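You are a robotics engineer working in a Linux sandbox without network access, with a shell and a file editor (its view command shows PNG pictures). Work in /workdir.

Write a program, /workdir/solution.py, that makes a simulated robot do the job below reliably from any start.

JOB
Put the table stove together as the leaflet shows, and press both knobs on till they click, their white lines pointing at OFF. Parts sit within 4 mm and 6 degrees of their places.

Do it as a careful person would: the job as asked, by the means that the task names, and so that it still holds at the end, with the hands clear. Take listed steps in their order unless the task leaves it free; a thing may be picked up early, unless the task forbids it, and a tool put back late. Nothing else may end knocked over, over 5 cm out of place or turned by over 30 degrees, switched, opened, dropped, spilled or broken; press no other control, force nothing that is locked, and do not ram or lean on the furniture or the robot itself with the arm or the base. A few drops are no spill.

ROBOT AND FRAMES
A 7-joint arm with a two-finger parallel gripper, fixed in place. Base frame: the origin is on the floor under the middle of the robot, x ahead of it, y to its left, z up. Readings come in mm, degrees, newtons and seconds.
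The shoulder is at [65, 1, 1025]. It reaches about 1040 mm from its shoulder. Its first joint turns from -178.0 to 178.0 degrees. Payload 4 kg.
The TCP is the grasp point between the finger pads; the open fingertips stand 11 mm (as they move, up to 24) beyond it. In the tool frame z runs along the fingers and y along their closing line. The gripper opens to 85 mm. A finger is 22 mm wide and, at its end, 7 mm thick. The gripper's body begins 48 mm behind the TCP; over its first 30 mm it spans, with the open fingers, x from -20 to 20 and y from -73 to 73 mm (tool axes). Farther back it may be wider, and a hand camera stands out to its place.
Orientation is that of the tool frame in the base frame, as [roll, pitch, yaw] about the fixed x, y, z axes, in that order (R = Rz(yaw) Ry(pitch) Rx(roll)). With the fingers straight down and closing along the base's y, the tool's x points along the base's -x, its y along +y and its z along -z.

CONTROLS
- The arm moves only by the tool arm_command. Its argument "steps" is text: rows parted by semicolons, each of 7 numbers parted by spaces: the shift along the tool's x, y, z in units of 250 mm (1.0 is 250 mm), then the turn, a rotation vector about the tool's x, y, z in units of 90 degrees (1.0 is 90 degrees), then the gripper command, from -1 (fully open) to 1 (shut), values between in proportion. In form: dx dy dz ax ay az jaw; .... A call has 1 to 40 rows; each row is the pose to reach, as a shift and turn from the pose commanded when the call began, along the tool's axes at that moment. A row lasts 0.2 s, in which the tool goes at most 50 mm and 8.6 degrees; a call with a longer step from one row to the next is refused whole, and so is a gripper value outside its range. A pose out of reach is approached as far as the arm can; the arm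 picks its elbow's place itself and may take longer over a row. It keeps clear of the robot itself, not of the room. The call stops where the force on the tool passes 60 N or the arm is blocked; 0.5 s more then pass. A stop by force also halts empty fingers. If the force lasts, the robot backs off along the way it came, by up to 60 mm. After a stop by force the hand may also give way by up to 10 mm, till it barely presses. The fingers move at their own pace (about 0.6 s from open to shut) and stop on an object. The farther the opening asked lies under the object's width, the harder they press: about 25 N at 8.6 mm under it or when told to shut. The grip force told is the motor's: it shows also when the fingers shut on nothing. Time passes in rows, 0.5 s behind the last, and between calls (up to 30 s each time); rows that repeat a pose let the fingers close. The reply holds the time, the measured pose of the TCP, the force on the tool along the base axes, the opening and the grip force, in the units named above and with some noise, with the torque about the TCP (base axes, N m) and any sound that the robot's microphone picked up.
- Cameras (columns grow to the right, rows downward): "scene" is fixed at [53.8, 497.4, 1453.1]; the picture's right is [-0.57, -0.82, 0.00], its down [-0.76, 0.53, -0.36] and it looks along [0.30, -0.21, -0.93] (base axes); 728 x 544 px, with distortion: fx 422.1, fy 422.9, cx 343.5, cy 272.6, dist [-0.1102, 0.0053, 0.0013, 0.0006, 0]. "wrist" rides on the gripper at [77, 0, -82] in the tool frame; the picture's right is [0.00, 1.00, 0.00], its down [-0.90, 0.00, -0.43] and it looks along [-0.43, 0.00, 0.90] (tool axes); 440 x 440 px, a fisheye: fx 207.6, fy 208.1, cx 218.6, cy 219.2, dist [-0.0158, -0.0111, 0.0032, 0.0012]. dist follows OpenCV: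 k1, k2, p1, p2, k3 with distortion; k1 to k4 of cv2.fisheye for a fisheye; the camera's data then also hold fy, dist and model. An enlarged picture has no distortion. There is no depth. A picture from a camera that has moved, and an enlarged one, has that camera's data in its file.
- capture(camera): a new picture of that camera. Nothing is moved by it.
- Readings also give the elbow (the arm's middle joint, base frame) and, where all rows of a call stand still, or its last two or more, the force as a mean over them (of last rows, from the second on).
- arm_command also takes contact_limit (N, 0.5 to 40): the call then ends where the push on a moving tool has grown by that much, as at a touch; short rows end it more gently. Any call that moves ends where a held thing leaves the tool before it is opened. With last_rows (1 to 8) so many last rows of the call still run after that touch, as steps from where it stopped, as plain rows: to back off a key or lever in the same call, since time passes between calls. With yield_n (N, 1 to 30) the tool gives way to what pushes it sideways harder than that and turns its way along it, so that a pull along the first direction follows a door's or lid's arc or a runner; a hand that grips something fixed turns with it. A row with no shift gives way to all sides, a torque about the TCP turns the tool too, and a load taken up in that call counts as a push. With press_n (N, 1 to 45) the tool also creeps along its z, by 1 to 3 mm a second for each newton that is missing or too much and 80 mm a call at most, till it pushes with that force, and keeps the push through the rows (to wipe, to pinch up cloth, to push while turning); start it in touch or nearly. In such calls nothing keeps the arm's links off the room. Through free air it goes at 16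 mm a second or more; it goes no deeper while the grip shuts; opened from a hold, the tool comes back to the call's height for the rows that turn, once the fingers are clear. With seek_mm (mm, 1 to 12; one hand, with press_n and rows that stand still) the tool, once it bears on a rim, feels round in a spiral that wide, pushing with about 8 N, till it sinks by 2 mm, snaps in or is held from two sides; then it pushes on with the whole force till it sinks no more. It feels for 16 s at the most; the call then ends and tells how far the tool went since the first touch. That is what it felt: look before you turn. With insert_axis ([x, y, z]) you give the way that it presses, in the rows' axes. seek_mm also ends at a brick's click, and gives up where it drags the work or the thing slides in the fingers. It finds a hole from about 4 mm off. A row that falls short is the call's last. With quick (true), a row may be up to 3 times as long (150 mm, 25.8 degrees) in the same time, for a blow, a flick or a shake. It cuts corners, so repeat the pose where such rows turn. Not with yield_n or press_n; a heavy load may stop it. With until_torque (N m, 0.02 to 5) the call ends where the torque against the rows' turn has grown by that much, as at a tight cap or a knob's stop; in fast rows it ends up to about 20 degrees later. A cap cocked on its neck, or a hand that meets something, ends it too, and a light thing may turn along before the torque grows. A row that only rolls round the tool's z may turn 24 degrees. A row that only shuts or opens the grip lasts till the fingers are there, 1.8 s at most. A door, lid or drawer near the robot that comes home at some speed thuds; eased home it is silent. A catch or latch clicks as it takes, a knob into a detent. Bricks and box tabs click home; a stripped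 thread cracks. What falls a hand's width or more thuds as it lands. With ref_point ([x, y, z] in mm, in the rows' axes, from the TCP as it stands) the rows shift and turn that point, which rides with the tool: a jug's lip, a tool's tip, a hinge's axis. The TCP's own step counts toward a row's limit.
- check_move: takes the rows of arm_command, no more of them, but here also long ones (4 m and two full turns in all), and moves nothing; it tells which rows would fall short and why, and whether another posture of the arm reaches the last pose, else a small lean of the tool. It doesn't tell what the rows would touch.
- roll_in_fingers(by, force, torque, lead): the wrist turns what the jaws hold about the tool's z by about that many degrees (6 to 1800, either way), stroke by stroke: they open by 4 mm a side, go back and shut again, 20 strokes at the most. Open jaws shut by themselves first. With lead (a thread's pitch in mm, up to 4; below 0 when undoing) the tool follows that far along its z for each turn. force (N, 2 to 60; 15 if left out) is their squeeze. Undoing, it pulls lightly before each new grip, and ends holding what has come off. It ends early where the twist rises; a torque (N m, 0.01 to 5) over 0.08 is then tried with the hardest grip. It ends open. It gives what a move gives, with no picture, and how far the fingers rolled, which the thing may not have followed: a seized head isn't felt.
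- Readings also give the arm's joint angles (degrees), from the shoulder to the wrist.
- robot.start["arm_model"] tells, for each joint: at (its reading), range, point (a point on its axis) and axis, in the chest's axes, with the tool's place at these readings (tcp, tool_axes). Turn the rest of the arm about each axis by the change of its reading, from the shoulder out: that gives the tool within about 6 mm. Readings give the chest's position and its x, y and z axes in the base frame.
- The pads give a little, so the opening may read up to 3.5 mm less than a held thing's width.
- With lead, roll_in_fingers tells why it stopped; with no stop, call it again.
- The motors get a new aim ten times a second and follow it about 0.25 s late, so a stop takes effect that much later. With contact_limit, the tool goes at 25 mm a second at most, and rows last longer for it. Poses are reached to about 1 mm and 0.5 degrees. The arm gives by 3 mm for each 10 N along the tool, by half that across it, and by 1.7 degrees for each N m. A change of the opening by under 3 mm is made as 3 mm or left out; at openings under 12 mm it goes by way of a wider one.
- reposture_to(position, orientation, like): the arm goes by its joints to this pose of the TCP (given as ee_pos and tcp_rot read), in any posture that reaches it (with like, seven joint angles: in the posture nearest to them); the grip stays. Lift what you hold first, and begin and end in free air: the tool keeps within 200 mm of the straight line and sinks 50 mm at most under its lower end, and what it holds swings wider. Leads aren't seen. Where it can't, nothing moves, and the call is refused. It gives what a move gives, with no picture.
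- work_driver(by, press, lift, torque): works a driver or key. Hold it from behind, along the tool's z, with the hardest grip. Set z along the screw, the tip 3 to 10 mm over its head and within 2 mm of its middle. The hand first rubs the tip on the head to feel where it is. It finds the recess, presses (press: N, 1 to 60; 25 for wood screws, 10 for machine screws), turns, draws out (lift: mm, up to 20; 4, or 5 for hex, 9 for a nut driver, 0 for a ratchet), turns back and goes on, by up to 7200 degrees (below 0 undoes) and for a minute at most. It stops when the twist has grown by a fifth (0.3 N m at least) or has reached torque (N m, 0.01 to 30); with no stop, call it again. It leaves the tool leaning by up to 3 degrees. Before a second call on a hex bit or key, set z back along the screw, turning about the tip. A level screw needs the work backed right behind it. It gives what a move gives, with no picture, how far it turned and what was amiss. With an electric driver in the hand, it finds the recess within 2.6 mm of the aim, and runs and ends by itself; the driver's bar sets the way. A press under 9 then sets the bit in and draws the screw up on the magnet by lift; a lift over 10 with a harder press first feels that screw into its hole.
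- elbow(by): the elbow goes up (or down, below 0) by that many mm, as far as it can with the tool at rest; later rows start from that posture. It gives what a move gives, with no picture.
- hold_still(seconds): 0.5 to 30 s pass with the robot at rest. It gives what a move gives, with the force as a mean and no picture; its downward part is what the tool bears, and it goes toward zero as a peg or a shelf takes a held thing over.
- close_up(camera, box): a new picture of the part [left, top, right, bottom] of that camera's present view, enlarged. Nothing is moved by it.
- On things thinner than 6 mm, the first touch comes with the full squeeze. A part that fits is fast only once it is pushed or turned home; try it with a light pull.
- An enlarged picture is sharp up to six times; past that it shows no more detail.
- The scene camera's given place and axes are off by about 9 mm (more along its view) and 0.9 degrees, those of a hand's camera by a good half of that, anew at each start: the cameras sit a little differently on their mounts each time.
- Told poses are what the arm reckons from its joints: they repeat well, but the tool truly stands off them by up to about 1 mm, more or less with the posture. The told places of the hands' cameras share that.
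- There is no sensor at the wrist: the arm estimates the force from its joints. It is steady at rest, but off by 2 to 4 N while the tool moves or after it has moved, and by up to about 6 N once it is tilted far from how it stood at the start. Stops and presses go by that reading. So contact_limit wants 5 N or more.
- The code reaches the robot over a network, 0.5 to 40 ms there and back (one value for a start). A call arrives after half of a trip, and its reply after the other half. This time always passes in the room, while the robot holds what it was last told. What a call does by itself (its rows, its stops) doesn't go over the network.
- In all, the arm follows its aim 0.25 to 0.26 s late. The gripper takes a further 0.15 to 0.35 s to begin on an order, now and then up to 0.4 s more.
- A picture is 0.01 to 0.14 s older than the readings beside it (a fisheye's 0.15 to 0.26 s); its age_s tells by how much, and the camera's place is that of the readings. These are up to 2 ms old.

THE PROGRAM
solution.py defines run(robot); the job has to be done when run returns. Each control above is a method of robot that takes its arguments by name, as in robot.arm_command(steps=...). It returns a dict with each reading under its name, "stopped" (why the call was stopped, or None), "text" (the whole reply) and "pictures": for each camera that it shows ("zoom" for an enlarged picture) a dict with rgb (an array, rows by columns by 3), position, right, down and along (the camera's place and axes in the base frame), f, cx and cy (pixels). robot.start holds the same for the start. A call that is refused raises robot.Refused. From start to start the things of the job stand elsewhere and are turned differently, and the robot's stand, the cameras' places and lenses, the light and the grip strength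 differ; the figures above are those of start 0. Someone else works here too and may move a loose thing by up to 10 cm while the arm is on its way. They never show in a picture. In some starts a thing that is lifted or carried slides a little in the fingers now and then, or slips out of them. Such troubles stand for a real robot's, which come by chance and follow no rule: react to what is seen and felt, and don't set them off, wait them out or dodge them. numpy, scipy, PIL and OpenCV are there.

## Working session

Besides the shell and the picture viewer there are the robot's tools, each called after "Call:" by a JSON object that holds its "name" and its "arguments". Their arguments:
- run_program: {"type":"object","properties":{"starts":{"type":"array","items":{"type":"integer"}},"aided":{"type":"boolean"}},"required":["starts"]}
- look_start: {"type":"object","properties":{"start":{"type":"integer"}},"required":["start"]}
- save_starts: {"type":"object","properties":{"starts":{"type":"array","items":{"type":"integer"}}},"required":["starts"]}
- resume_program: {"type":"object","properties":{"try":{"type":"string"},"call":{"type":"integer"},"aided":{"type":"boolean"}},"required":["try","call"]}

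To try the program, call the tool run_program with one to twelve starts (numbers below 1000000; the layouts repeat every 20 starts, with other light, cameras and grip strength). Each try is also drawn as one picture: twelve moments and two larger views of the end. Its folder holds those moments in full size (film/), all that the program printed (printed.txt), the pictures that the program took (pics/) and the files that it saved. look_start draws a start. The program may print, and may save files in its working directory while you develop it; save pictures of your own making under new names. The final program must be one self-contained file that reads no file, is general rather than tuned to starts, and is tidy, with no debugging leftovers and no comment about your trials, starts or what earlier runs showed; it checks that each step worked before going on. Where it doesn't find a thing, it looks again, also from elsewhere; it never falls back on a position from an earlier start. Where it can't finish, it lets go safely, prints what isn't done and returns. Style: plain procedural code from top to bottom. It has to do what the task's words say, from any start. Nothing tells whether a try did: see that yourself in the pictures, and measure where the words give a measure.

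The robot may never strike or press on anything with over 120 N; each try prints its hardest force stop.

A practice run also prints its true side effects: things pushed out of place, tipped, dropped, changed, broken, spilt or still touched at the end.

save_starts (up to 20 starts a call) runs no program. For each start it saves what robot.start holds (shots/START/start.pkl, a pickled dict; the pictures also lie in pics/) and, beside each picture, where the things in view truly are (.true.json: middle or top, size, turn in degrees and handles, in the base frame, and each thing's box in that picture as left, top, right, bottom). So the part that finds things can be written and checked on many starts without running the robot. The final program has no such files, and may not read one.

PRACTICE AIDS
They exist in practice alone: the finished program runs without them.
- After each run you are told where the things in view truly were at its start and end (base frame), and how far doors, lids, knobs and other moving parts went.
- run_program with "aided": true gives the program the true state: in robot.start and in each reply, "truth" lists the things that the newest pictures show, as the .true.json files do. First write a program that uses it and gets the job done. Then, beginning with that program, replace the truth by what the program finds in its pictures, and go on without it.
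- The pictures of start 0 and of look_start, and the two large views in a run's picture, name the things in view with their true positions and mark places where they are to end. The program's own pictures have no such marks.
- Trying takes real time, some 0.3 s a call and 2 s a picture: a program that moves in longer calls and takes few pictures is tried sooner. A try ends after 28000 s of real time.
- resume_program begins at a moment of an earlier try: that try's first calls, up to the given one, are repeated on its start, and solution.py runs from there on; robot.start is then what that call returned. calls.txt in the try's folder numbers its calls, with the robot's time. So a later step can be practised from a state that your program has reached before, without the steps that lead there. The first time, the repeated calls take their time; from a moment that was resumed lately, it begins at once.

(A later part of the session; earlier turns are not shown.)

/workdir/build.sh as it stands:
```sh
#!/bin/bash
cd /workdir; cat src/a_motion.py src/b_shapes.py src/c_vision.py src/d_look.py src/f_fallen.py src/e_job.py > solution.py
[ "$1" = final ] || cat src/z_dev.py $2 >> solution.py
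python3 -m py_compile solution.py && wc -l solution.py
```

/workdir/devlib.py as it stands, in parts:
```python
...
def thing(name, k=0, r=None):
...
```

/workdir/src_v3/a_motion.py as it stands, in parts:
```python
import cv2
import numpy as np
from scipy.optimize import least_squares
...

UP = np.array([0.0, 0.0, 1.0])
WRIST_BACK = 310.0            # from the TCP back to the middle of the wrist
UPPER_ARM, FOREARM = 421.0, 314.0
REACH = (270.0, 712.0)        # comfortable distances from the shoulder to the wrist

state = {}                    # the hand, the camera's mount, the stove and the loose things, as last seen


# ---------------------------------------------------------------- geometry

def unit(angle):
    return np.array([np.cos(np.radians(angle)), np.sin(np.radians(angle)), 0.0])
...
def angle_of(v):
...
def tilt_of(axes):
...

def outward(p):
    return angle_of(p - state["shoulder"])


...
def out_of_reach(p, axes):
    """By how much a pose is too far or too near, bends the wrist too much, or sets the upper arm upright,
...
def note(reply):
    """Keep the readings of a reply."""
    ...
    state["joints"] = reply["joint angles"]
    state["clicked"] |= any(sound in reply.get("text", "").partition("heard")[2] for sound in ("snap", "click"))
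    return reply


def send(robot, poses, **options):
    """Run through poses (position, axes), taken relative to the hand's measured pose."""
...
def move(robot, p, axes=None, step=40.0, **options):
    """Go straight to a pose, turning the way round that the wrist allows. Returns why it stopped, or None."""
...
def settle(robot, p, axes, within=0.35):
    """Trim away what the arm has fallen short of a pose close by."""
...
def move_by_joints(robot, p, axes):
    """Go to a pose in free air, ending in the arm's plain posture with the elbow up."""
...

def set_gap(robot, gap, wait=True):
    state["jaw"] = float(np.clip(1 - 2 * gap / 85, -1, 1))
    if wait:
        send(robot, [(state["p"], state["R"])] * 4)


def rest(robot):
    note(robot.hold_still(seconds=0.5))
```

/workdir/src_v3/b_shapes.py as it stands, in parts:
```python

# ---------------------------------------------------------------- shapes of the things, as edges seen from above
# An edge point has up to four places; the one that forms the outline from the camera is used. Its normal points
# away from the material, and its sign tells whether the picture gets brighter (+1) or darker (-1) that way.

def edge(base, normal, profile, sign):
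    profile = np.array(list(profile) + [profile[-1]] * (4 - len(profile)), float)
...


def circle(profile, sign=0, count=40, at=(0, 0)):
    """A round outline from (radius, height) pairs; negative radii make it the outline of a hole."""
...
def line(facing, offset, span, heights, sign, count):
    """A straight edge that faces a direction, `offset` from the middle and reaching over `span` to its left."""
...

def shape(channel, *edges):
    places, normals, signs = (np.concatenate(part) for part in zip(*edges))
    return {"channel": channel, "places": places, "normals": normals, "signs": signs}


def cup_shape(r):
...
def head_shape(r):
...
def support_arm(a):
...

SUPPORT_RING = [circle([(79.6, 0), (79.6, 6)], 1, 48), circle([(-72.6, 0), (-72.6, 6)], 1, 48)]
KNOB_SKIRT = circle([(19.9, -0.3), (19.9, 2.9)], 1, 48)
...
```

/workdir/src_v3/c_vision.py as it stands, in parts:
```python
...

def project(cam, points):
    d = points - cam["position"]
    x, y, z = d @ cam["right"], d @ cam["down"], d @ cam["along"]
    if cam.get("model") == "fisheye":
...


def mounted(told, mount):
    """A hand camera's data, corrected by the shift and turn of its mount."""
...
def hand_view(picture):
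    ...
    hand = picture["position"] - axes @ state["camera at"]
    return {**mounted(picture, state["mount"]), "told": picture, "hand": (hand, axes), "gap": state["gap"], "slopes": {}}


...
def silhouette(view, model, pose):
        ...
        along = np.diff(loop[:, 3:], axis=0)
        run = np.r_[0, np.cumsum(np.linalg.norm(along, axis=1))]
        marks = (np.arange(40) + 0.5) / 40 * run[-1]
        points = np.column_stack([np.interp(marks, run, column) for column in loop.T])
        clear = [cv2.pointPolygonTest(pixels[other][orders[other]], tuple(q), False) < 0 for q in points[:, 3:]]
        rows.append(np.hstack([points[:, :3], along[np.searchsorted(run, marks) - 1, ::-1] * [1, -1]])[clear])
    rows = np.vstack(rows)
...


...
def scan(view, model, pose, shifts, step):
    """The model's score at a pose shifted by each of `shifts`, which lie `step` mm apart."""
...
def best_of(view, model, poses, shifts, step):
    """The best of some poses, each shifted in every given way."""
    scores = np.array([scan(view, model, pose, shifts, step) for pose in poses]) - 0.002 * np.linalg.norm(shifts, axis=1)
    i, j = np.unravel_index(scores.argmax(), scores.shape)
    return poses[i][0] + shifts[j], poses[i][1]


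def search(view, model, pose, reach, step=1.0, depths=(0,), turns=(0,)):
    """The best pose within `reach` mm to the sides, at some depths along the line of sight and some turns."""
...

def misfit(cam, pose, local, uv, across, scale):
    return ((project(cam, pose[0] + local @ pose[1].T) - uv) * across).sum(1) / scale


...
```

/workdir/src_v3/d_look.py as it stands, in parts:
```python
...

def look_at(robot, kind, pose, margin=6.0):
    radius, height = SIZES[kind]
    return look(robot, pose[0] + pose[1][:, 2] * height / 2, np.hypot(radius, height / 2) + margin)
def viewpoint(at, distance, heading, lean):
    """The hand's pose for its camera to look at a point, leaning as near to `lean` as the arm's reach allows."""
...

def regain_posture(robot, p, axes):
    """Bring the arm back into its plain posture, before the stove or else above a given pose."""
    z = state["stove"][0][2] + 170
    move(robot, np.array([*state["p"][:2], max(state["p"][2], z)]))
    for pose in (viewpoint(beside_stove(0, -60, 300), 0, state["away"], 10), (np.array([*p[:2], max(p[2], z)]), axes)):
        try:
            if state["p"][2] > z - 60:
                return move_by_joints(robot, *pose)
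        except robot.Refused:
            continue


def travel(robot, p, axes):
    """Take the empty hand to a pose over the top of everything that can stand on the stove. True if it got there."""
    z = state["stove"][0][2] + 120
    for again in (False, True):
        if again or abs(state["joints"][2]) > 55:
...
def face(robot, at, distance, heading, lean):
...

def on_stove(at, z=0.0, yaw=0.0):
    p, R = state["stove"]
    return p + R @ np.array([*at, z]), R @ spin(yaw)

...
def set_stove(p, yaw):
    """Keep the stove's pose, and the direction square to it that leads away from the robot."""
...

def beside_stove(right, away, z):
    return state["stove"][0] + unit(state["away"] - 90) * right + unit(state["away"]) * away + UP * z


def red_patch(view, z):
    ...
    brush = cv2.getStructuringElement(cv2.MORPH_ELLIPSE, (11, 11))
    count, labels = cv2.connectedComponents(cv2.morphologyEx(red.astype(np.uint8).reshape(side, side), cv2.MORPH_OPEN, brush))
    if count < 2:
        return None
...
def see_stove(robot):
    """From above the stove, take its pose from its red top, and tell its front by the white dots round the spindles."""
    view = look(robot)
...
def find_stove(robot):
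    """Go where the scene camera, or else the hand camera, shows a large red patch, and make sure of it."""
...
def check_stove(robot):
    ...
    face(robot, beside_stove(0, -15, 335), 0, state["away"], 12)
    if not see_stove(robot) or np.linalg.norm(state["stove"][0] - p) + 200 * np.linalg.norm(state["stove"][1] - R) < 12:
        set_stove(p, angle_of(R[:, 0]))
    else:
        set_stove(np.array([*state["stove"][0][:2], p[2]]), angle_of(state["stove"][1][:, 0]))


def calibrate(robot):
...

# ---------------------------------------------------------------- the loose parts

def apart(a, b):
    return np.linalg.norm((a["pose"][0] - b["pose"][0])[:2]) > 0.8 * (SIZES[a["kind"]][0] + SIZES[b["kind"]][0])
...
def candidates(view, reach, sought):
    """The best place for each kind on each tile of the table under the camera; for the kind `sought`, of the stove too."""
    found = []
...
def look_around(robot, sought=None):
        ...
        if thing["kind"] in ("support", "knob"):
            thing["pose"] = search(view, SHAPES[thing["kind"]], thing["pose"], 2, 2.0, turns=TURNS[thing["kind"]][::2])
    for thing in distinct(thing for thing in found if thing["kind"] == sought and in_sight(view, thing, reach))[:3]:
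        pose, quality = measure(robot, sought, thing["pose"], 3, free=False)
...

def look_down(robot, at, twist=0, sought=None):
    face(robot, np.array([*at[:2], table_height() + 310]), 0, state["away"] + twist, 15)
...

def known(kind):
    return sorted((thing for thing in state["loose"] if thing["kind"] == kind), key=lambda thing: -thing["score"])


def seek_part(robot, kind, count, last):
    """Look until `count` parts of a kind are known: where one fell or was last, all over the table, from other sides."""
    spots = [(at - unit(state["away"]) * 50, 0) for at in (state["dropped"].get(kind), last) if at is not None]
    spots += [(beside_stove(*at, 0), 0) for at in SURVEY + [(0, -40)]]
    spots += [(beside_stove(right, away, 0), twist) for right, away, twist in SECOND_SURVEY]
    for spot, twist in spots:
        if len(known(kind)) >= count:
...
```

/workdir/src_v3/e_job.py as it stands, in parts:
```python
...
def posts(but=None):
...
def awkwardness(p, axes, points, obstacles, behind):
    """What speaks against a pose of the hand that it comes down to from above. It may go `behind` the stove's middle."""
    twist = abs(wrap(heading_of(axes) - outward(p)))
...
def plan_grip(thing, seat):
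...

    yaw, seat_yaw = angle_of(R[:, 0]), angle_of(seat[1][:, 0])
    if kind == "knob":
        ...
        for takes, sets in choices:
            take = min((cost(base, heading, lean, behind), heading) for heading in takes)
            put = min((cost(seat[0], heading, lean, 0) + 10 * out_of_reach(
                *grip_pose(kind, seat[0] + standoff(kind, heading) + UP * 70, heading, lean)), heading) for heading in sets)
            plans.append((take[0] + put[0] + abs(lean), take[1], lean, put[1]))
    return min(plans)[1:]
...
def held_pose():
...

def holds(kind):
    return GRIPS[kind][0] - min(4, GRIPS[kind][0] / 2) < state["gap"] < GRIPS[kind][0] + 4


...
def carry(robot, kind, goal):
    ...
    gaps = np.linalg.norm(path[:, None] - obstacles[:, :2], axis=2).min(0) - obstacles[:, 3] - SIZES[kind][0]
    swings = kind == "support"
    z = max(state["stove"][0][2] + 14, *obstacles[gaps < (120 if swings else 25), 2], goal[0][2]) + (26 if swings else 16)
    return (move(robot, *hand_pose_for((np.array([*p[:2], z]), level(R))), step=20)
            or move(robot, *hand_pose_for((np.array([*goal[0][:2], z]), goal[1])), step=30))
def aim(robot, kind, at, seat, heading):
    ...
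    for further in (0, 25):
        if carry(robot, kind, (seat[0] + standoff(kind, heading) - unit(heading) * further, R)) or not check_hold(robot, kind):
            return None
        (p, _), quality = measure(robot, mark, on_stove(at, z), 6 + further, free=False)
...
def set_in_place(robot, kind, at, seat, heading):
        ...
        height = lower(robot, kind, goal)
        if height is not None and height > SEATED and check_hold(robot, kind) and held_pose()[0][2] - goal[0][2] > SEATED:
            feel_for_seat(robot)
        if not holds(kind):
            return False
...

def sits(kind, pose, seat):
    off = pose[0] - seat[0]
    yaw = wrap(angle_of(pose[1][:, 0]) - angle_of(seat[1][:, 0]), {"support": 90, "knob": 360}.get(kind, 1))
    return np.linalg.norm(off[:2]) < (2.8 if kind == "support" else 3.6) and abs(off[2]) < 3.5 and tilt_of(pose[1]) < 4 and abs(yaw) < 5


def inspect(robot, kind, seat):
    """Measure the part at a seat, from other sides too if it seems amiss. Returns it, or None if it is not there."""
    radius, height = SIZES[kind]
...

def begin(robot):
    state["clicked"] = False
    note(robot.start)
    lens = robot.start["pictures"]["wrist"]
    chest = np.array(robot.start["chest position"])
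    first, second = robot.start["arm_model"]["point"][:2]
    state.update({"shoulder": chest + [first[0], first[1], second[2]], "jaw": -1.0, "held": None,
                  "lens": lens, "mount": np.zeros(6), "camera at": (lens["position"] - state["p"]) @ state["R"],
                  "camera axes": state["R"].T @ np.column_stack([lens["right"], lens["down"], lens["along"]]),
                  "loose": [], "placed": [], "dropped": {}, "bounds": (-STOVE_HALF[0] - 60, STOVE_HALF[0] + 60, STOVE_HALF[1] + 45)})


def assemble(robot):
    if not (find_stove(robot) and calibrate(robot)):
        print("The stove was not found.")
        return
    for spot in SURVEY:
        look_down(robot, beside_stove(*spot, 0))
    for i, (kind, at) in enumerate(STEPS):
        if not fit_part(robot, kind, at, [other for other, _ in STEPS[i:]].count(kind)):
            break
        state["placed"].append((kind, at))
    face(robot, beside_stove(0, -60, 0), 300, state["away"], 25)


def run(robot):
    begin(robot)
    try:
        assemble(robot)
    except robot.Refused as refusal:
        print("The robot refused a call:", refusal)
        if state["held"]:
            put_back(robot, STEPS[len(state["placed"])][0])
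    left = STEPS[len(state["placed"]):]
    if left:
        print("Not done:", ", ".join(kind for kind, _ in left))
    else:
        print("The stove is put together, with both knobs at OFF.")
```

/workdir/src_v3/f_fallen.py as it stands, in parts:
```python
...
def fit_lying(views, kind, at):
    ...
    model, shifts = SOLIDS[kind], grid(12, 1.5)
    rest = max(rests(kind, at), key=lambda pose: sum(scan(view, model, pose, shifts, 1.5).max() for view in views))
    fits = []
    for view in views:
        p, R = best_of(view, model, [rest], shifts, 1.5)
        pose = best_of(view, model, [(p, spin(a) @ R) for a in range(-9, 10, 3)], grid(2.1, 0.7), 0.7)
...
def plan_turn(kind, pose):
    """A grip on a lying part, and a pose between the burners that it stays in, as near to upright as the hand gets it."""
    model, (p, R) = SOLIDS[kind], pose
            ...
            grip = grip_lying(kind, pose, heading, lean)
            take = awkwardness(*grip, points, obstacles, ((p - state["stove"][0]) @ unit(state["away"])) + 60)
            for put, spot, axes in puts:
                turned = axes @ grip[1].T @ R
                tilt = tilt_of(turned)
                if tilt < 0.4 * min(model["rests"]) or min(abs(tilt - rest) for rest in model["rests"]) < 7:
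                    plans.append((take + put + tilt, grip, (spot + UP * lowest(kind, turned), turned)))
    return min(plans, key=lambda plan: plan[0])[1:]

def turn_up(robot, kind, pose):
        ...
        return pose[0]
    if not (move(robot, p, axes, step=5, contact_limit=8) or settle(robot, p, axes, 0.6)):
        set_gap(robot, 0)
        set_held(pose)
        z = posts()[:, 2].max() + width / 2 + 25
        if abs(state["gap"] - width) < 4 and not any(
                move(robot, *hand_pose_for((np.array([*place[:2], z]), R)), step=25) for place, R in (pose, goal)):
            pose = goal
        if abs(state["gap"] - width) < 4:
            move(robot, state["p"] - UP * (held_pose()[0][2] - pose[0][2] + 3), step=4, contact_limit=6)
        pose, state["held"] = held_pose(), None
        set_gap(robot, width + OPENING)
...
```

```bash
cd /workdir && python3 - <<'P'
from sub import sub
sub('src/a_motion.py',[
('import cv2\n','''"""Put the table stove together as its leaflet shows: drip trays, burner cups, burner heads, simmer cap, pan supports,
and last the two knobs, pressed on with their white lines at OFF.

The stove is found by its red top, and its dots and tubes then serve to calibrate the hand camera. Each part is found
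by fitting its outline to pictures, and is measured again before the grip, in the hand, and in its place. A part that
has been moved or has slipped out is looked for anew; if it has fallen over, it is stood up first.

Lengths are in mm and angles in degrees. A pose is a position and a matrix of axes, both in the base frame.
"""
import cv2
'''),
(('UP = np.array','\n\n# ---------------------------------------------------------------- geometry'),'''UP = np.array([0.0, 0.0, 1.0])
WRIST_BACK = 310.0            # from the TCP back to the middle of the wrist
UPPER_ARM, FOREARM = 421.0, 314.0
REACH = (270.0, 712.0)        # comfortable distances from the shoulder to the wrist

state = {}                    # what is known of the hand, its camera, the stove and the parts; see begin()
'''),
('''def outward(p):
''','''def outward(p):
    """The direction from the robot's shoulder to a point."""
'''),
('''    state["clicked"] |= any(sound in reply.get("text", "").partition("heard")[2] for sound in ("snap", "click"))
''','''    heard = reply.get("text", "").partition("heard")[2]
    state["clicked"] |= "snap" in heard or "click" in heard
'''),
('''def set_gap(robot, gap, wait=True):
''','''def set_gap(robot, gap, wait=True):
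    """Ask for an opening of the fingers, now or with the next move."""
'''),
('''def rest(robot):
''','''def rest(robot):
    """Let the arm come to rest, so that pictures and readings agree."""
'''),
])
sub('src/b_shapes.py',[
(('\n\n# ---------------------------------------------------------------- shapes of','def edge('),'''

# ---------------------------------------------------------------- the stove and its parts

# The stove's frame lies in the middle of its top; x runs to the small burner and y from the knobs to OFF.
STOVE_HALF = np.array([260.0, 135.0])
STOVE_HEIGHT = 70.0
RED_LENGTH = 499.0            # of the red part of its top
WORK_HEIGHT = 800.0           # a first guess of the height of its top
LARGE_BURNER, SMALL_BURNER = (-135.0, 29.7), (135.0, 29.7)
PANEL, LEFT_SPINDLE, RIGHT_SPINDLE = (0.0, -95.3), (-45.0, -95.3), (45.0, -95.3)
MARKS = [("panel", PANEL), ("large tube", LARGE_BURNER), ("small tube", SMALL_BURNER)]

# What stands out of the stove (tubes, spindles and the inlet at its side): place, top and radius.
STOVE_POSTS = [(LARGE_BURNER, 14, 19), (SMALL_BURNER, 14, 19), (LEFT_SPINDLE, 14, 3), (RIGHT_SPINDLE, 14, 3),
               ((270, 80), -25, 14)]

# The leaflet's steps.
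STEPS = [("tray", LARGE_BURNER), ("tray", SMALL_BURNER), ("large cup", LARGE_BURNER), ("small cup", SMALL_BURNER),
         ("large head", LARGE_BURNER), ("small head", SMALL_BURNER), ("cap", LARGE_BURNER),
         ("support", LARGE_BURNER), ("support", SMALL_BURNER), ("knob", LEFT_SPINDLE), ("knob", RIGHT_SPINDLE)]

# Radius and height.
SIZES = {"tray": (70, 12.5), "large cup": (29.5, 32), "small cup": (23.5, 32), "large head": (29.5, 19),
         "small head": (23.5, 19), "cap": (14, 19), "support": (90, 64), "knob": (20, 26),
         "panel": (82, 0), "dots": (36, 0), "large tube": (19, 14), "small tube": (19, 14)}

# The turns to try for a part whose turn shows in a picture.
TURNS = {"large head": np.arange(0, 10, 1.5), "small head": np.arange(0, 10, 1.5), "support": np.arange(0, 90, 1.5),
         "knob": np.arange(0, 360, 4)}

# The width of a part between the fingers, and the height of the fingertips over its base.
GRIPS = {"tray": (48, 3.5), "large cup": (59, 17), "small cup": (47, 17), "large head": (59, 7), "small head": (47, 7),
         "cap": (28, 9), "support": (5, 48), "knob": (12, 11)}
OPENING = 15.0                # by how much the open fingers are wider than the part

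# The height of a fitted part's base over the stove's top, and how deep it sinks into or round what it goes on.
SEATS = {"tray": (0, 14), "large cup": (2, 12), "small cup": (2, 12), "large head": (28, 7), "small head": (28, 7),
         "cap": (39, 9), "support": (0, 13), "knob": (1, 13)}
SEATED = 2.8                  # a part that stops higher than this over its seat has met a rim

# What the camera aims at to set a part down, and the height of that thing's base.
GOES_ON = {"tray": ("tube", 0), "large cup": ("tube", 0), "small cup": ("tube", 0), "large head": ("large cup", 2),
           "small head": ("small cup", 2), "cap": ("large head", 28), "support": ("tray", 0), "knob": ("dots", 0)}

# Where the camera looks down on the table: to the right of the stove's middle, beyond it, and the hand's twist.
SURVEY = [(-360, -10, 0), (-330, -235, 0), (0, -235, 0), (330, -235, 0), (360, -10, 0)]
SECOND_SURVEY = [(0, -40, 0), (-180, -310, 0), (180, -310, 0), (0, -200, 90), (-300, -200, -70), (300, -200, 70),
                 (-340, 90, -30), (340, 90, 30)]


# ---------------------------------------------------------------- their shapes, as edges seen from above
# An edge point has up to four places; the one that forms the outline from the camera is used. Its normal points
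# away from the material, and its sign tells whether the picture gets brighter (+1) or darker (-1) that way.

'''),
('''def shape(channel, *edges):
''','''def shape(channel, *edges):
    """Edges joined into one model, with the colour channel in which they show best."""
'''),
(('SUPPORT_RING = ',None),'''def dots_shape(*spindles):
    """The large and the small white dot beside each of some spindles."""
    return shape("pale", *[circle([(r, 0.2)], -1, 16, (x + dx, dy))
                           for x in spindles for r, dx, dy in ((4.95, -31.2, 1.95), (3.05, 0, -29.0))])


SUPPORT_RING = [circle([(79.6, 0), (79.6, 6)], 1, 48), circle([(-72.6, 0), (-72.6, 6)], 1, 48)]
KNOB_SKIRT = circle([(19.9, -0.3), (19.9, 2.9)], 1, 48)
KNOB_LINE = [line(90, 1.4, (-15, -4), (26.1,), -1, 10), line(-90, 1.4, (4, 15), (26.1,), -1, 10),
             line(0, 16.25, (-0.6, 0.6), (26.1,), -1, 6), line(180, -2.8, (-0.6, 0.6), (26.1,), -1, 6)]
SHAPES = {
    "tray": shape("pale", circle([(69.9, 12.5)], 0, 48), circle([(68.3, 12.1)], 0, 48), circle([(62.8, 2.1)], 0, 48),
                  circle([(24.5, 11.9)], 0, 24), circle([(21, 12.3)], 0, 24)),
    "large cup": cup_shape(29.5),
    "small cup": cup_shape(23.5),
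    "large head": head_shape(29.5),
    "small head": head_shape(23.5),
    "cap": shape("red", circle([(14, 7.6), (14, 16.7)], 1, 64)),
    "support": shape("red", SUPPORT_RING[0], *[e for a in (0, 90, 180, 270) for e in support_arm(a)]),
    "knob": shape("red", KNOB_SKIRT, *KNOB_LINE),
    "panel": dots_shape(LEFT_SPINDLE[0], RIGHT_SPINDLE[0]),
    "dots": dots_shape(0),
    "large tube": shape("pale", circle([(19, 13.8)], -1, 32), circle([(-15.5, 12.8)], -1, 32)),
    "small tube": shape("pale", circle([(19, 13.8)], -1, 32), circle([(-12.4, 12.8)], -1, 32)),
}

# Coarser shapes, for a whole picture of the table.
FROM_AFAR = {
    "support": shape("red", *SUPPORT_RING),
    "tray": shape("pale", circle([(69.2, 12.3)], 0, 40), circle([(62.8, 2.1)], 0, 40), circle([(22.5, 12)], 0, 16)),
    "large head": shape("brass", circle([(29.5, 14.8)], -1, 32), circle([(-10, 18)], -1, 8)),
    "small head": shape("brass", circle([(23.5, 14.8)], -1, 32)),
    "large cup": shape("pale", circle([(8.85, 24.5)], 1, 24), circle([(24.9, 31.5)], 0, 24),
                       circle([(29.5, 31.6)], 0, 16)),
    "small cup": shape("pale", circle([(8.85, 24.5)], 1, 24), circle([(18.9, 31.5)], 0, 24),
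                       circle([(23.5, 31.6)], 0, 16)),
    "knob": shape("red", circle([(19.9, 0), (19.9, 2.9)], 1, 32)),
    "cap": shape("red", circle([(14, 7.6), (14, 16.7)], 1, 32)),
}


# ---------------------------------------------------------------- the parts that can fall over, as solids

def drum(*profile):
    """Points on a round piece, from (radius, height) pairs."""
    return np.array([unit(a) * r + UP * z for r, z in profile for a in range(0, 360, 10)])


def solid(width, middle, rests, *pieces):
    """A part as two convex pieces round the height where it is `width` wide, with the tilts at which it can lie."""
    return {"channel": "any", "width": width, "rests": rests, "pieces": [piece - UP * middle for piece in pieces],
            "signs": np.zeros(48)}


KNOB_BLADE = np.array([(x, y, z) for x in (-6, 6) for y in (-19, 19) for z in (3, 26)], float)
SOLIDS = {
    "cap": solid(28, 12, (180, 90, 62), drum((9, 0), (9.8, 1), (9.8, 7.6)), drum((14, 7.6), (14, 16.7), (9, 18.8))),
    "large head": solid(59, 10.5, (180, 90), drum((22, 0), (23.5, 1.5), (23.5, 6)),
                        drum((29.5, 6), (29.5, 14.8), (26, 17), (15, 19))),
    "small head": solid(47, 10.5, (180, 90), drum((16, 0), (17.5, 1.5), (17.5, 6)),
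                        drum((23.5, 6), (23.5, 14.8), (20, 17), (12, 19))),
    "large cup": solid(59, 24, (180, 90, 50), drum((13, 0), (14.5, 1.5), (14.5, 13)),
                       drum((26, 13), (29.5, 16), (29.5, 32))),
    "small cup": solid(47, 24, (180, 90, 55), drum((10, 0), (11.5, 1.5), (11.5, 13)),
                       drum((20, 13), (23.5, 16), (23.5, 32))),
    "knob": solid(39, 14, (180, 121), drum((19.9, 0), (19.9, 2.9)), KNOB_BLADE),
}
'''),
])
sub('src/c_vision.py',[
('''def project(cam, points):
''','''def project(cam, points):
    """The pixels at which a camera shows some points."""
'''),
('''    return {**mounted(picture, state["mount"]), "told": picture, "hand": (hand, axes), "gap": state["gap"], "slopes": {}}''',
'''    return {**mounted(picture, state["mount"]), "told": picture, "hand": (hand, axes), "gap": state["gap"],
            "slopes": {}}'''),
('''    scores = np.array([scan(view, model, pose, shifts, step) for pose in poses]) - 0.002 * np.linalg.norm(shifts, axis=1)
''','''    scores = np.array([scan(view, model, pose, shifts, step) for pose in poses])
    scores -= 0.002 * np.linalg.norm(shifts, axis=1)
'''),
('''def misfit(cam, pose, local, uv, across, scale):
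''','''def misfit(cam, pose, local, uv, across, scale):
    """How far, in mm, edge points at this pose lie from the edges found for them."""
'''),
])
sub('src/d_look.py',[
(('def regain_posture(','def travel('),'''def regain_posture(robot, p, axes):
    """Bring the arm back into its plain posture, before the stove or else above a given pose."""
    z = state["stove"][0][2] + 170
    move(robot, np.array([*state["p"][:2], max(state["p"][2], z)]))
    if state["p"][2] < z - 60:
        return
    before_stove = viewpoint(beside_stove(0, -60, 300), 0, state["away"], 10)
    for pose in (before_stove, (np.array([*p[:2], max(p[2], z)]), axes)):
        try:
            move_by_joints(robot, *pose)
            return
        except robot.Refused:
            continue


'''),
('''def look_at(robot, kind, pose, margin=6.0):
''','''def look_at(robot, kind, pose, margin):
'''),
('''def on_stove(at, z=0.0, yaw=0.0):
''','''def on_stove(at, z=0.0, yaw=0.0):
    """A pose that is given in the stove's frame."""
'''),
('''def beside_stove(right, away, z):
''','''def beside_stove(right, away, z):
    """A point that is given from the middle of the stove's top, as the robot faces it."""
'''),
('''    count, labels = cv2.connectedComponents(cv2.morphologyEx(red.astype(np.uint8).reshape(side, side), cv2.MORPH_OPEN, brush))
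''','''    mask = cv2.morphologyEx(red.astype(np.uint8).reshape(side, side), cv2.MORPH_OPEN, brush)
    count, labels = cv2.connectedComponents(mask)
'''),
('''    """From above the stove, take its pose from its red top, and tell its front by the white dots round the spindles."""''',
 '''    """From above the stove, take its pose from its red top, and tell its front by the dots round the spindles."""'''),
('''    if not see_stove(robot) or np.linalg.norm(state["stove"][0] - p) + 200 * np.linalg.norm(state["stove"][1] - R) < 12:
        set_stove(p, angle_of(R[:, 0]))
    else:
        set_stove(np.array([*state["stove"][0][:2], p[2]]), angle_of(state["stove"][1][:, 0]))
''','''    seen = see_stove(robot)
    q, Q = state["stove"]
    if seen and np.linalg.norm(q - p) + 200 * np.linalg.norm(Q - R) > 12:
        set_stove(np.array([*q[:2], p[2]]), angle_of(Q[:, 0]))
    else:
        set_stove(p, angle_of(R[:, 0]))
'''),
('''    """The best place for each kind on each tile of the table under the camera; for the kind `sought`, of the stove too."""''',
 '''    """The best place for each kind on each tile of the table in view; for the kind `sought`, of the stove too."""'''),
('''            thing["pose"] = search(view, SHAPES[thing["kind"]], thing["pose"], 2, 2.0, turns=TURNS[thing["kind"]][::2])
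''','''            turns = TURNS[thing["kind"]][::2]
            thing["pose"] = search(view, SHAPES[thing["kind"]], thing["pose"], 2, 2.0, turns=turns)
'''),
('''def look_down(robot, at, twist=0, sought=None):''','''def look_down(robot, at, twist, sought=None):'''),
('''def known(kind):
''','''def known(kind):
    """The loose parts of a kind, the likeliest first."""
'''),
('''    """Look until `count` parts of a kind are known: where one fell or was last, all over the table, from other sides."""''',
 '''    """Look until `count` parts of a kind are known: where one fell or was last, then all over and from other sides."""'''),
('''    spots += [(beside_stove(*at, 0), 0) for at in SURVEY + [(0, -40)]]
    spots += [(beside_stove(right, away, 0), twist) for right, away, twist in SECOND_SURVEY]
''','''    spots += [(beside_stove(right, away, 0), twist) for right, away, twist in SURVEY + SECOND_SURVEY]
'''),
('# ---------------------------------------------------------------- the loose parts\n','''# ---------------------------------------------------------------- the loose parts
# A loose thing is a dict of its kind, its pose and a score for how sure the sighting is.
'''),
])
sub('src/f_fallen.py',[
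('''    """A grip on a lying part, and a pose between the burners that it stays in, as near to upright as the hand gets it."""''',
 '''    """A grip on a lying part, and a pose between the burners to leave it in, as near to upright as one stroke gets."""'''),
('''                if tilt < 0.4 * min(model["rests"]) or min(abs(tilt - rest) for rest in model["rests"]) < 7:
                    plans.append((take + put + tilt, grip, (spot + UP * lowest(kind, turned), turned)))
''','''                steady = tilt < 0.4 * min(model["rests"]) or min(abs(tilt - other) for other in model["rests"]) < 7
                cost = take + put + tilt + (0 if steady else 1000)
                plans.append((cost, grip, (spot + UP * lowest(kind, turned), turned)))
'''),
('''    rest = max(rests(kind, at), key=lambda pose: sum(scan(view, model, pose, shifts, 1.5).max() for view in views))
''','''    lying = max(rests(kind, at), key=lambda pose: sum(scan(view, model, pose, shifts, 1.5).max() for view in views))
'''),
('best_of(view, model, [rest], shifts, 1.5)','best_of(view, model, [lying], shifts, 1.5)'),
(('''    if not (move(robot, p, axes, step=5''','''        pose, state["held"] = held_pose(), None'''),'''    if not (move(robot, p, axes, step=5, contact_limit=8) or settle(robot, p, axes, 0.6)):
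        set_gap(robot, 0)
        set_held(pose)
        z = posts()[:, 2].max() + width / 2 + 25
        way = [hand_pose_for((np.array([*place[:2], z]), R)) for place, R in (pose, goal)]
        if abs(state["gap"] - width) < 4 and not (move(robot, *way[0], step=25) or move(robot, *way[1], step=25)):
            pose = goal
        if abs(state["gap"] - width) < 4:
            move(robot, state["p"] - UP * (held_pose()[0][2] - pose[0][2] + 3), step=4, contact_limit=6)
'''),
])
sub('src/e_job.py',[
('''    """What speaks against a pose of the hand that it comes down to from above. It may go `behind` the stove's middle."""''',
 '''    """What speaks against a pose that the hand comes down to. It may go as far as `behind` the stove's middle."""'''),
('''            put = min((cost(seat[0], heading, lean, 0) + 10 * out_of_reach(
                *grip_pose(kind, seat[0] + standoff(kind, heading) + UP * 70, heading, lean)), heading) for heading in sets)
''','''            put = min((put_cost(heading, lean), heading) for heading in sets)
'''),
('''    yaw, seat_yaw = angle_of(R[:, 0])''','''    def put_cost(heading, lean):
        aiming = grip_pose(kind, seat[0] + standoff(kind, heading) + UP * 70, heading, lean)
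        return cost(seat[0], heading, lean, 0) + 10 * out_of_reach(*aiming)

    yaw, seat_yaw = angle_of(R[:, 0])'''),
('''def holds(kind):
''','''def holds(kind):
    """Whether the opening of the fingers fits the part."""
'''),
('''        if carry(robot, kind, (seat[0] + standoff(kind, heading) - unit(heading) * further, R)) or not check_hold(robot, kind):
''','''        stopped = carry(robot, kind, (seat[0] + standoff(kind, heading) - unit(heading) * further, R))
        if stopped or not check_hold(robot, kind):
'''),
('''        if height is not None and height > SEATED and check_hold(robot, kind) and held_pose()[0][2] - goal[0][2] > SEATED:
            feel_for_seat(robot)
''','''        on_rim = height is not None and height > SEATED
        if on_rim and check_hold(robot, kind) and held_pose()[0][2] - goal[0][2] > SEATED:
            feel_for_seat(robot)
'''),
('''def sits(kind, pose, seat):
''','''def sits(kind, pose, seat):
    """Whether a part with this pose is in its place, with a margin for what the camera may be off."""
'''),
('''    return np.linalg.norm(off[:2]) < (2.8 if kind == "support" else 3.6) and abs(off[2]) < 3.5 and tilt_of(pose[1]) < 4 and abs(yaw) < 5
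''','''    centred = np.linalg.norm(off[:2]) < (2.8 if kind == "support" else 3.6)
    return centred and abs(off[2]) < 3.5 and tilt_of(pose[1]) < 4 and abs(yaw) < 5
'''),
('''    """Measure the part at a seat, from other sides too if it seems amiss. Returns it, or None if it is not there."""''',
 '''    """Measure the part at a seat, from other sides if it seems amiss or has fallen before. None if it is not there."""'''),
(('def begin(robot):',None),'''def begin(robot):
    """Set up what is known at the start."""
    state["clicked"] = False
    note(robot.start)
    lens = robot.start["pictures"]["wrist"]
    chest = np.array(robot.start["chest position"])
    first, second = robot.start["arm_model"]["point"][:2]
    state.update({
        "shoulder": chest + [first[0], first[1], second[2]],
        "jaw": -1.0,              # the gripper command
        "lens": lens,             # the hand camera, with its told place and axes in the tool frame
        "camera at": (lens["position"] - state["p"]) @ state["R"],
        "camera axes": state["R"].T @ np.column_stack([lens["right"], lens["down"], lens["along"]]),
        "mount": np.zeros(6),     # by how much it truly is shifted and turned from there
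        "held": None,             # the pose of the part in the hand, in the tool frame
        "loose": [],              # the parts seen lying about
        "placed": [],             # the steps that are done
        "dropped": {},            # for each kind, where one has slipped out or was laid down after that
        "bounds": (-STOVE_HALF[0] - 60, STOVE_HALF[0] + 60, STOVE_HALF[1] + 45),    # free space: left, right, behind
    })


def assemble(robot):
    """Find the stove and the parts, do the steps in their order, and take the hand away."""
    if not (find_stove(robot) and calibrate(robot)):
        print("The stove was not found.")
        return
    for right, away, twist in SURVEY:
        look_down(robot, beside_stove(right, away, 0), twist)
    for i, (kind, at) in enumerate(STEPS):
        if not fit_part(robot, kind, at, [other for other, _ in STEPS[i:]].count(kind)):
            break
        state["placed"].append((kind, at))
    face(robot, beside_stove(0, -60, 0), 300, state["away"], 25)


def run(robot):
    begin(robot)
    try:
        assemble(robot)
    except robot.Refused as refusal:
        print("The robot refused a call:", refusal)
        if state["held"]:
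            put_back(robot, STEPS[len(state["placed"])][0])
    left = STEPS[len(state["placed"]):]
    if left:
        print("Not done:", ", ".join(kind for kind, _ in left))
    else:
        print("The stove is put together, with both knobs at OFF.")
'''),
])
P
./build.sh final; awk 'length>120{print FILENAME": "FNR": "length}' solution.py; python3 - <<'P'
import ast,re
s=open('/workdir/solution.py').read(); t=ast.parse(s)
names=[n.name for n in t.body if isinstance(n,ast.FunctionDef)]
for n in t.body:
    if isinstance(n,ast.Assign):
        names+=[x.id for tg in n.targets for x in ast.walk(tg) if isinstance(x,ast.Name)]
loads=[x.id for x in ast.walk(t) if isinstance(x,ast.Name) and isinstance(x.ctx,ast.Load)]
print('unused',[n for n in names if n not in loads],'dups',[n for n in set(names) if names.count(n)>1])
import builtins
for f in t.body:
    if isinstance(f,ast.FunctionDef):
        st={x.id for x in ast.walk(f) if isinstance(x,ast.Name) and isinstance(x.ctx,ast.Store)}|{a.arg for a in ast.walk(f) if isinstance(a,ast.arg)}
        inner={g.name for g in ast.walk(f) if isinstance(g,ast.FunctionDef)}|{h.name for h in ast.walk(f) if isinstance(h,ast.ExceptHandler) and h.name}
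        ld={x.id for x in ast.walk(f) if isinstance(x,ast.Name) and isinstance(x.ctx,ast.Load)}
        u=st-ld-{'_'}; und=ld-st-inner-set(names)-set(dir(builtins))-{'np','cv2','Rotation','least_squares'}; sh=st&set(names)
        if u or und or sh: print(f.name,'unused',u,'undefined',und,'shadows',sh)
P
python3 -m pyflakes solution.py 2>&1 | head -3
```

```text
1395 solution.py
solution.py: 1206: 122
unused [] dups []
solid unused set() undefined set() shadows {'rests'}
silhouette unused set() undefined set() shadows {'run'}
plan_turn unused set() undefined set() shadows {'take'}
plan_grip unused set() undefined set() shadows {'take'}
python3.13: No module named pyflakes
```

```bash
cd /workdir && sed -n 1206p solution.py; python3 - <<'P'
from sub import sub
sub('src/b_shapes.py',[('def solid(width, middle, rests, *pieces):','def solid(width, middle, tilts, *pieces):'),('"rests": rests,','"rests": tilts,')])
sub('src/c_vision.py',[('''        run = np.r_[0, np.cumsum(np.linalg.norm(along, axis=1))]
        marks = (np.arange(40) + 0.5) / 40 * run[-1]
        points = np.column_stack([np.interp(marks, run, column) for column in loop.T])
''','''        arc = np.r_[0, np.cumsum(np.linalg.norm(along, axis=1))]
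        marks = (np.arange(40) + 0.5) / 40 * arc[-1]
        points = np.column_stack([np.interp(marks, arc, column) for column in loop.T])
'''),('np.searchsorted(run, marks)','np.searchsorted(arc, marks)')])
sub('src/f_fallen.py',[('take = awkwardness','taking = awkwardness'),('for put, spot, axes in puts','for putting, spot, axes in puts'),('cost = take + put + tilt','cost = taking + putting + tilt')])
sub('src/e_job.py',[('            take = min(','            taking = min('),('            put = min(','            putting = min('),
('plans.append((take[0] + put[0] + abs(lean), take[1], lean, put[1]))','plans.append((taking[0] + putting[0] + abs(lean), taking[1], lean, putting[1]))')])
P
```

```text
    z = max(state["stove"][0][2] + 14, *obstacles[gaps < (120 if swings else 25), 2], goal[0][2]) + (26 if swings else 16)
```

```bash
cd /workdir && python3 - <<'P'
from sub import sub
sub('src/e_job.py',[('''    swings = kind == "support"
    z = max(state["stove"][0][2] + 14, *obstacles[gaps < (120 if swings else 25), 2], goal[0][2]) + (26 if swings else 16)
''','''    aside, above = (120, 26) if kind == "support" else (25, 16)
    z = max(state["stove"][0][2] + 14, *obstacles[gaps < aside, 2], goal[0][2]) + above
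''')])
P
cat > v/paths.py <<'P'
# dev: exercise rarely used paths, chosen by the layout
_fp = fit_part; _lw = lower; _bg = begin; _mode = [None]
def begin(robot):
    _bg(robot)
    x = [t for t in robot.start["truth"] if t["name"] == "table stove"][0]["centre"][0]
    _mode[0] = {508: "moved", 455: "refused", 592: "moved", 449: "small", 503: "nostove", 484: "lost", 485: "lost"}.get(int(round(x)), "moved"); _log("MODE", _mode[0])
    if _mode[0] == "nostove":
        global red_patch
        _rp = red_patch
        red_patch = lambda view, z: None if "told" not in view else _rp(view, z)
def fit_part(robot, kind, at, count):
    if _mode[0] in ("moved", "small") and kind in ("large cup", "cap") :
        p, R = state["stove"]; d = (45, -30, 0) if _mode[0] == "moved" else (12, 9, 0)
        set_stove(p + d, angle_of(R[:, 0]) + (5 if _mode[0] == "moved" else 0)); _log("SHIFTED")
    return _fp(robot, kind, at, count)
def lower(robot, kind, seat):
    if _mode[0] == "refused" and kind == "large head": send(robot, [(state["p"] + UP * 100, state["R"])])
    return _lw(robot, kind, seat)
_kn = known
def known(kind): return [] if _mode[0] == "lost" and kind == "small cup" else _kn(kind)
P
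./build.sh dev v/paths.py
```

```text
1483 solution.py
```

Call:
{"name": "run_program", "arguments": {"starts": [0,2,5,8,14,17], "aided": true}}

```text
start 0: the program ran to its end; ended at 624 s after 544 calls; force stops 0; side effects: none; picture: runs/026_start0/film.png
truly, at the start (base frame, mm): table stove middle [508.0, 479.0, 782.0], turned -46.0 degrees; drip tray middle [117.0, 695.0, 746.0], turned -61.0 degrees; large burner cup middle [173.0, 529.0, 756.0], turned 41.0 degrees; large burner head middle [257.0, 424.0, 749.0], turned -8.0 degrees; pan support middle [256.0, 853.0, 772.0], turned 63.0 degrees; drip tray middle [677.0, 94.0, 746.0], turned 42.0 degrees; small burner cup middle [504.0, 183.0, 756.0], turned 35.0 degrees; small burner head middle [433.0, 224.0, 749.0], turned -37.0 degrees; pan support middle [908.0, 300.0, 772.0], turned 52.0 degrees; simmer cap middle [286.0, 691.0, 749.0], turned -103.0 degrees; stove knob middle [328.0, 349.0, 753.0], turned 32.0 degrees; stove knob middle [393.0, 293.0, 753.0], turned 82.0 degrees
truly, at the end (base frame, mm): table stove middle [508.0, 479.0, 782.0], turned -46.0 degrees; drip tray middle [428.0, 605.0, 816.0], turned -91.0 degrees; large burner cup middle [175.0, 526.0, 756.0], turned 38.0 degrees; large burner head middle [257.0, 424.0, 749.0], turned -8.0 degrees; pan support middle [256.0, 853.0, 772.0], turned 63.0 degrees; drip tray middle [616.0, 412.0, 816.0], turned 63.0 degrees; small burner cup middle [504.0, 183.0, 756.0], turned 35.0 degrees; small burner head middle [433.0, 224.0, 749.0], turned -37.0 degrees; pan support middle [908.0, 300.0, 772.0], turned 52.0 degrees; simmer cap middle [286.0, 691.0, 749.0], turned -103.0 degrees; stove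 knob middle [328.0, 349.0, 753.0], turned 32.0 degrees; stove knob middle [393.0, 293.0, 753.0], turned 82.0 degrees; stove leaflet middle [765.0, 670.0, 873.0], turned -48.0 degrees
Not done: large cup, small cup, large head, small head, cap, support, support, knob, knob

start 2: the program ran to its end; ended at 267 s after 224 calls; force stops 0; side effects: none; picture: runs/026_start2/film.png
truly, at the start (base frame, mm): table stove middle [455.0, 521.0, 782.0], turned -52.0 degrees; drip tray middle [-27.0, 720.0, 746.0], turned -144.0 degrees; large burner cup middle [82.0, 563.0, 756.0], turned -86.0 degrees; large burner head middle [164.0, 476.0, 749.0], turned -63.0 degrees; pan support middle [214.0, 857.0, 772.0], turned -27.0 degrees; drip tray middle [631.0, 18.0, 746.0], turned -9.0 degrees; small burner cup middle [540.0, 133.0, 756.0], turned 158.0 degrees; small burner head middle [407.0, 263.0, 749.0], turned -45.0 degrees; pan support middle [828.0, 237.0, 772.0], turned 154.0 degrees; simmer cap middle [205.0, 413.0, 749.0], turned -61.0 degrees; stove knob middle [259.0, 345.0, 753.0], turned -153.0 degrees; stove knob middle [329.0, 309.0, 753.0], turned -75.0 degrees
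truly, at the end (base frame, mm): table stove middle [455.0, 521.0, 782.0], turned -52.0 degrees; drip tray middle [390.0, 654.0, 816.0], turned -148.0 degrees; large burner cup middle [390.0, 655.0, 828.0], turned -106.0 degrees; large burner head middle [360.0, 595.0, 831.0], turned -82.0 degrees; pan support middle [214.0, 857.0, 772.0], turned -27.0 degrees; drip tray middle [554.0, 440.0, 816.0], turned 11.0 degrees; small burner cup middle [554.0, 440.0, 828.0], turned 178.0 degrees; small burner head middle [407.0, 263.0, 749.0], turned -45.0 degrees; pan support middle [828.0, 237.0, 772.0], turned 154.0 degrees; simmer cap middle [205.0, 413.0, 749.0], turned -61.0 degrees; stove knob middle [259.0, 345.0, 753.0], turned -153.0 degrees; stove knob middle [329.0, 309.0, 753.0], turned -75.0 degrees; stove leaflet middle [674.0, 720.0, 873.0], turned -47.0 degrees
The robot refused a call: row 1 steps farther than a row can; nothing moved
Not done: large head, small head, cap, support, support, knob, knob

start 5: the program ran to its end; ended at 1372 s after 1122 calls; force stops 0; side effects: none; picture: runs/026_start5/film.png
truly, at the start (base frame, mm): table stove middle [592.0, 456.0, 782.0], turned 137.0 degrees; drip tray middle [121.0, 649.0, 746.0], turned -33.0 degrees; large burner cup middle [240.0, 503.0, 756.0], turned 66.0 degrees; large burner head middle [290.0, 417.0, 749.0], turned -65.0 degrees; pan support middle [375.0, 810.0, 772.0], turned 64.0 degrees; drip tray middle [767.0, 69.0, 746.0], turned -108.0 degrees; small burner cup middle [374.0, 279.0, 756.0], turned 137.0 degrees; small burner head middle [475.0, 197.0, 749.0], turned -91.0 degrees; pan support middle [927.0, 211.0, 772.0], turned 61.0 degrees; simmer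 cap middle [432.0, 308.0, 749.0], turned -138.0 degrees; stove knob middle [392.0, 378.0, 753.0], turned 130.0 degrees; stove knob middle [532.0, 246.0, 753.0], turned -60.0 degrees
truly, at the end (base frame, mm): table stove middle [592.0, 456.0, 782.0], turned 137.0 degrees; drip tray middle [480.0, 519.0, 816.0], turned -44.0 degrees; large burner cup middle [678.0, 336.0, 828.0], turned 133.0 degrees; large burner head middle [678.0, 336.0, 847.0], turned -134.0 degrees; pan support middle [375.0, 810.0, 772.0], turned 64.0 degrees; drip tray middle [678.0, 335.0, 816.0], turned -76.0 degrees; small burner cup middle [480.0, 519.0, 828.0], turned 156.0 degrees; small burner head middle [480.0, 518.0, 847.0], turned -72.0 degrees; pan support middle [927.0, 211.0, 772.0], turned 61.0 degrees; simmer cap middle [671.0, 462.0, 823.0], turned 58.0 degrees; stove knob middle [392.0, 378.0, 753.0], turned 130.0 degrees; stove knob middle [532.0, 246.0, 753.0], turned -60.0 degrees; stove leaflet middle [791.0, 670.0, 873.0], turned -53.0 degrees
Not done: cap, support, support, knob, knob

start 8: the program ran to its end; ended at 552 s after 477 calls; force stops 0; side effects: none; picture: runs/026_start8/film.png
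truly, at the start (base frame, mm): table stove middle [503.0, 438.0, 782.0], turned -51.0 degrees; drip tray middle [83.0, 589.0, 746.0], turned 166.0 degrees; large burner cup middle [179.0, 433.0, 756.0], turned -43.0 degrees; large burner head middle [241.0, 378.0, 749.0], turned -30.0 degrees; pan support middle [263.0, 813.0, 772.0], turned 1.0 degrees; drip tray middle [683.0, 35.0, 746.0], turned 171.0 degrees; small burner cup middle [510.0, 109.0, 756.0], turned -133.0 degrees; small burner head middle [454.0, 175.0, 749.0], turned -38.0 degrees; pan support middle [870.0, 187.0, 772.0], turned -102.0 degrees; simmer cap middle [305.0, 309.0, 749.0], turned -49.0 degrees; stove knob middle [366.0, 289.0, 753.0], turned -29.0 degrees; stove knob middle [414.0, 236.0, 753.0], turned -75.0 degrees
truly, at the end (base frame, mm): table stove middle [503.0, 438.0, 782.0], turned -51.0 degrees; drip tray middle [435.0, 570.0, 816.0], turned 138.0 degrees; large burner cup middle [434.0, 570.0, 828.0], turned -70.0 degrees; large burner head middle [434.0, 570.0, 847.0], turned -43.0 degrees; pan support middle [434.0, 571.0, 842.0], turned 40.0 degrees; drip tray middle [605.0, 361.0, 816.0], turned -163.0 degrees; small burner cup middle [605.0, 360.0, 828.0], turned -132.0 degrees; small burner head middle [605.0, 360.0, 847.0], turned -29.0 degrees; pan support middle [604.0, 361.0, 842.0], turned -141.0 degrees; simmer cap middle [435.0, 571.0, 858.0], turned -31.0 degrees; stove knob middle [394.0, 421.0, 824.0], turned -51.0 degrees; stove knob middle [451.0, 352.0, 824.0], turned -51.0 degrees
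The stove is put together, with both knobs at OFF.

start 14: the program ran to its end; ended at 298 s after 245 calls; force stops 0; side effects: none; picture: runs/026_start14/film.png
truly, at the start (base frame, mm): table stove middle [449.0, 584.0, 782.0], turned -44.0 degrees; drip tray middle [-20.0, 711.0, 746.0], turned -119.0 degrees; large burner cup middle [124.0, 550.0, 756.0], turned -142.0 degrees; large burner head middle [245.0, 485.0, 749.0], turned -50.0 degrees; pan support middle [165.0, 872.0, 772.0], turned -115.0 degrees; drip tray middle [710.0, 114.0, 746.0], turned -149.0 degrees; small burner cup middle [498.0, 228.0, 756.0], turned -157.0 degrees; small burner head middle [602.0, 250.0, 749.0], turned -14.0 degrees; pan support middle [886.0, 324.0, 772.0], turned 96.0 degrees; simmer cap middle [93.0, 612.0, 749.0], turned 56.0 degrees; stove knob middle [377.0, 403.0, 753.0], turned 127.0 degrees; stove knob middle [396.0, 287.0, 753.0], turned 155.0 degrees
truly, at the end (base frame, mm): table stove middle [449.0, 584.0, 782.0], turned -44.0 degrees; drip tray middle [365.0, 706.0, 816.0], turned -152.0 degrees; large burner cup middle [365.0, 707.0, 828.0], turned -152.0 degrees; large burner head middle [245.0, 485.0, 749.0], turned -50.0 degrees; pan support middle [165.0, 872.0, 772.0], turned -115.0 degrees; drip tray middle [560.0, 519.0, 816.0], turned -120.0 degrees; small burner cup middle [498.0, 228.0, 756.0], turned -157.0 degrees; small burner head middle [602.0, 250.0, 749.0], turned -14.0 degrees; pan support middle [886.0, 324.0, 772.0], turned 96.0 degrees; simmer cap middle [93.0, 612.0, 749.0], turned 56.0 degrees; stove knob middle [377.0, 403.0, 753.0], turned 127.0 degrees; stove knob middle [396.0, 287.0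, 753.0], turned 155.0 degrees; stove leaflet middle [753.0, 719.0, 873.0], turned -51.0 degrees
Not done: large cup, small cup, large head, small head, cap, support, support, knob, knob

start 17: the program ran to its end; ended at 286 s after 241 calls; force stops 0; side effects: none; picture: runs/026_start17/film.png
truly, at the start (base frame, mm): table stove middle [484.0, 368.0, 782.0], turned -44.0 degrees; drip tray middle [94.0, 546.0, 746.0], turned 48.0 degrees; large burner cup middle [140.0, 394.0, 756.0], turned -56.0 degrees; large burner head middle [220.0, 307.0, 749.0], turned -146.0 degrees; pan support middle [265.0, 695.0, 772.0], turned 130.0 degrees; drip tray middle [670.0, 23.0, 746.0], turned 59.0 degrees; small burner cup middle [498.0, 68.0, 756.0], turned -62.0 degrees; small burner head middle [452.0, 130.0, 749.0], turned 149.0 degrees; pan support middle [881.0, 173.0, 772.0], turned -159.0 degrees; simmer cap middle [349.0, 230.0, 749.0], turned -130.0 degrees; stove knob middle [282.0, 253.0, 753.0], turned -127.0 degrees; stove knob middle [357.0, 136.0, 753.0], turned 9.0 degrees
truly, at the end (base frame, mm): table stove middle [484.0, 368.0, 782.0], turned -44.0 degrees; drip tray middle [401.0, 491.0, 816.0], turned 42.0 degrees; large burner cup middle [400.0, 491.0, 828.0], turned -77.0 degrees; large burner head middle [220.0, 307.0, 749.0], turned -146.0 degrees; pan support middle [265.0, 695.0, 772.0], turned 130.0 degrees; drip tray middle [595.0, 304.0, 816.0], turned 87.0 degrees; small burner cup middle [498.0, 68.0, 756.0], turned -62.0 degrees; small burner head middle [452.0, 130.0, 749.0], turned 149.0 degrees; pan support middle [881.0, 173.0, 772.0], turned -159.0 degrees; simmer cap middle [349.0, 230.0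, 749.0], turned -130.0 degrees; stove knob middle [282.0, 253.0, 753.0], turned -127.0 degrees; stove knob middle [357.0, 136.0, 753.0], turned 9.0 degrees
Not done: small cup, large head, small head, cap, support, support, knob, knob
```

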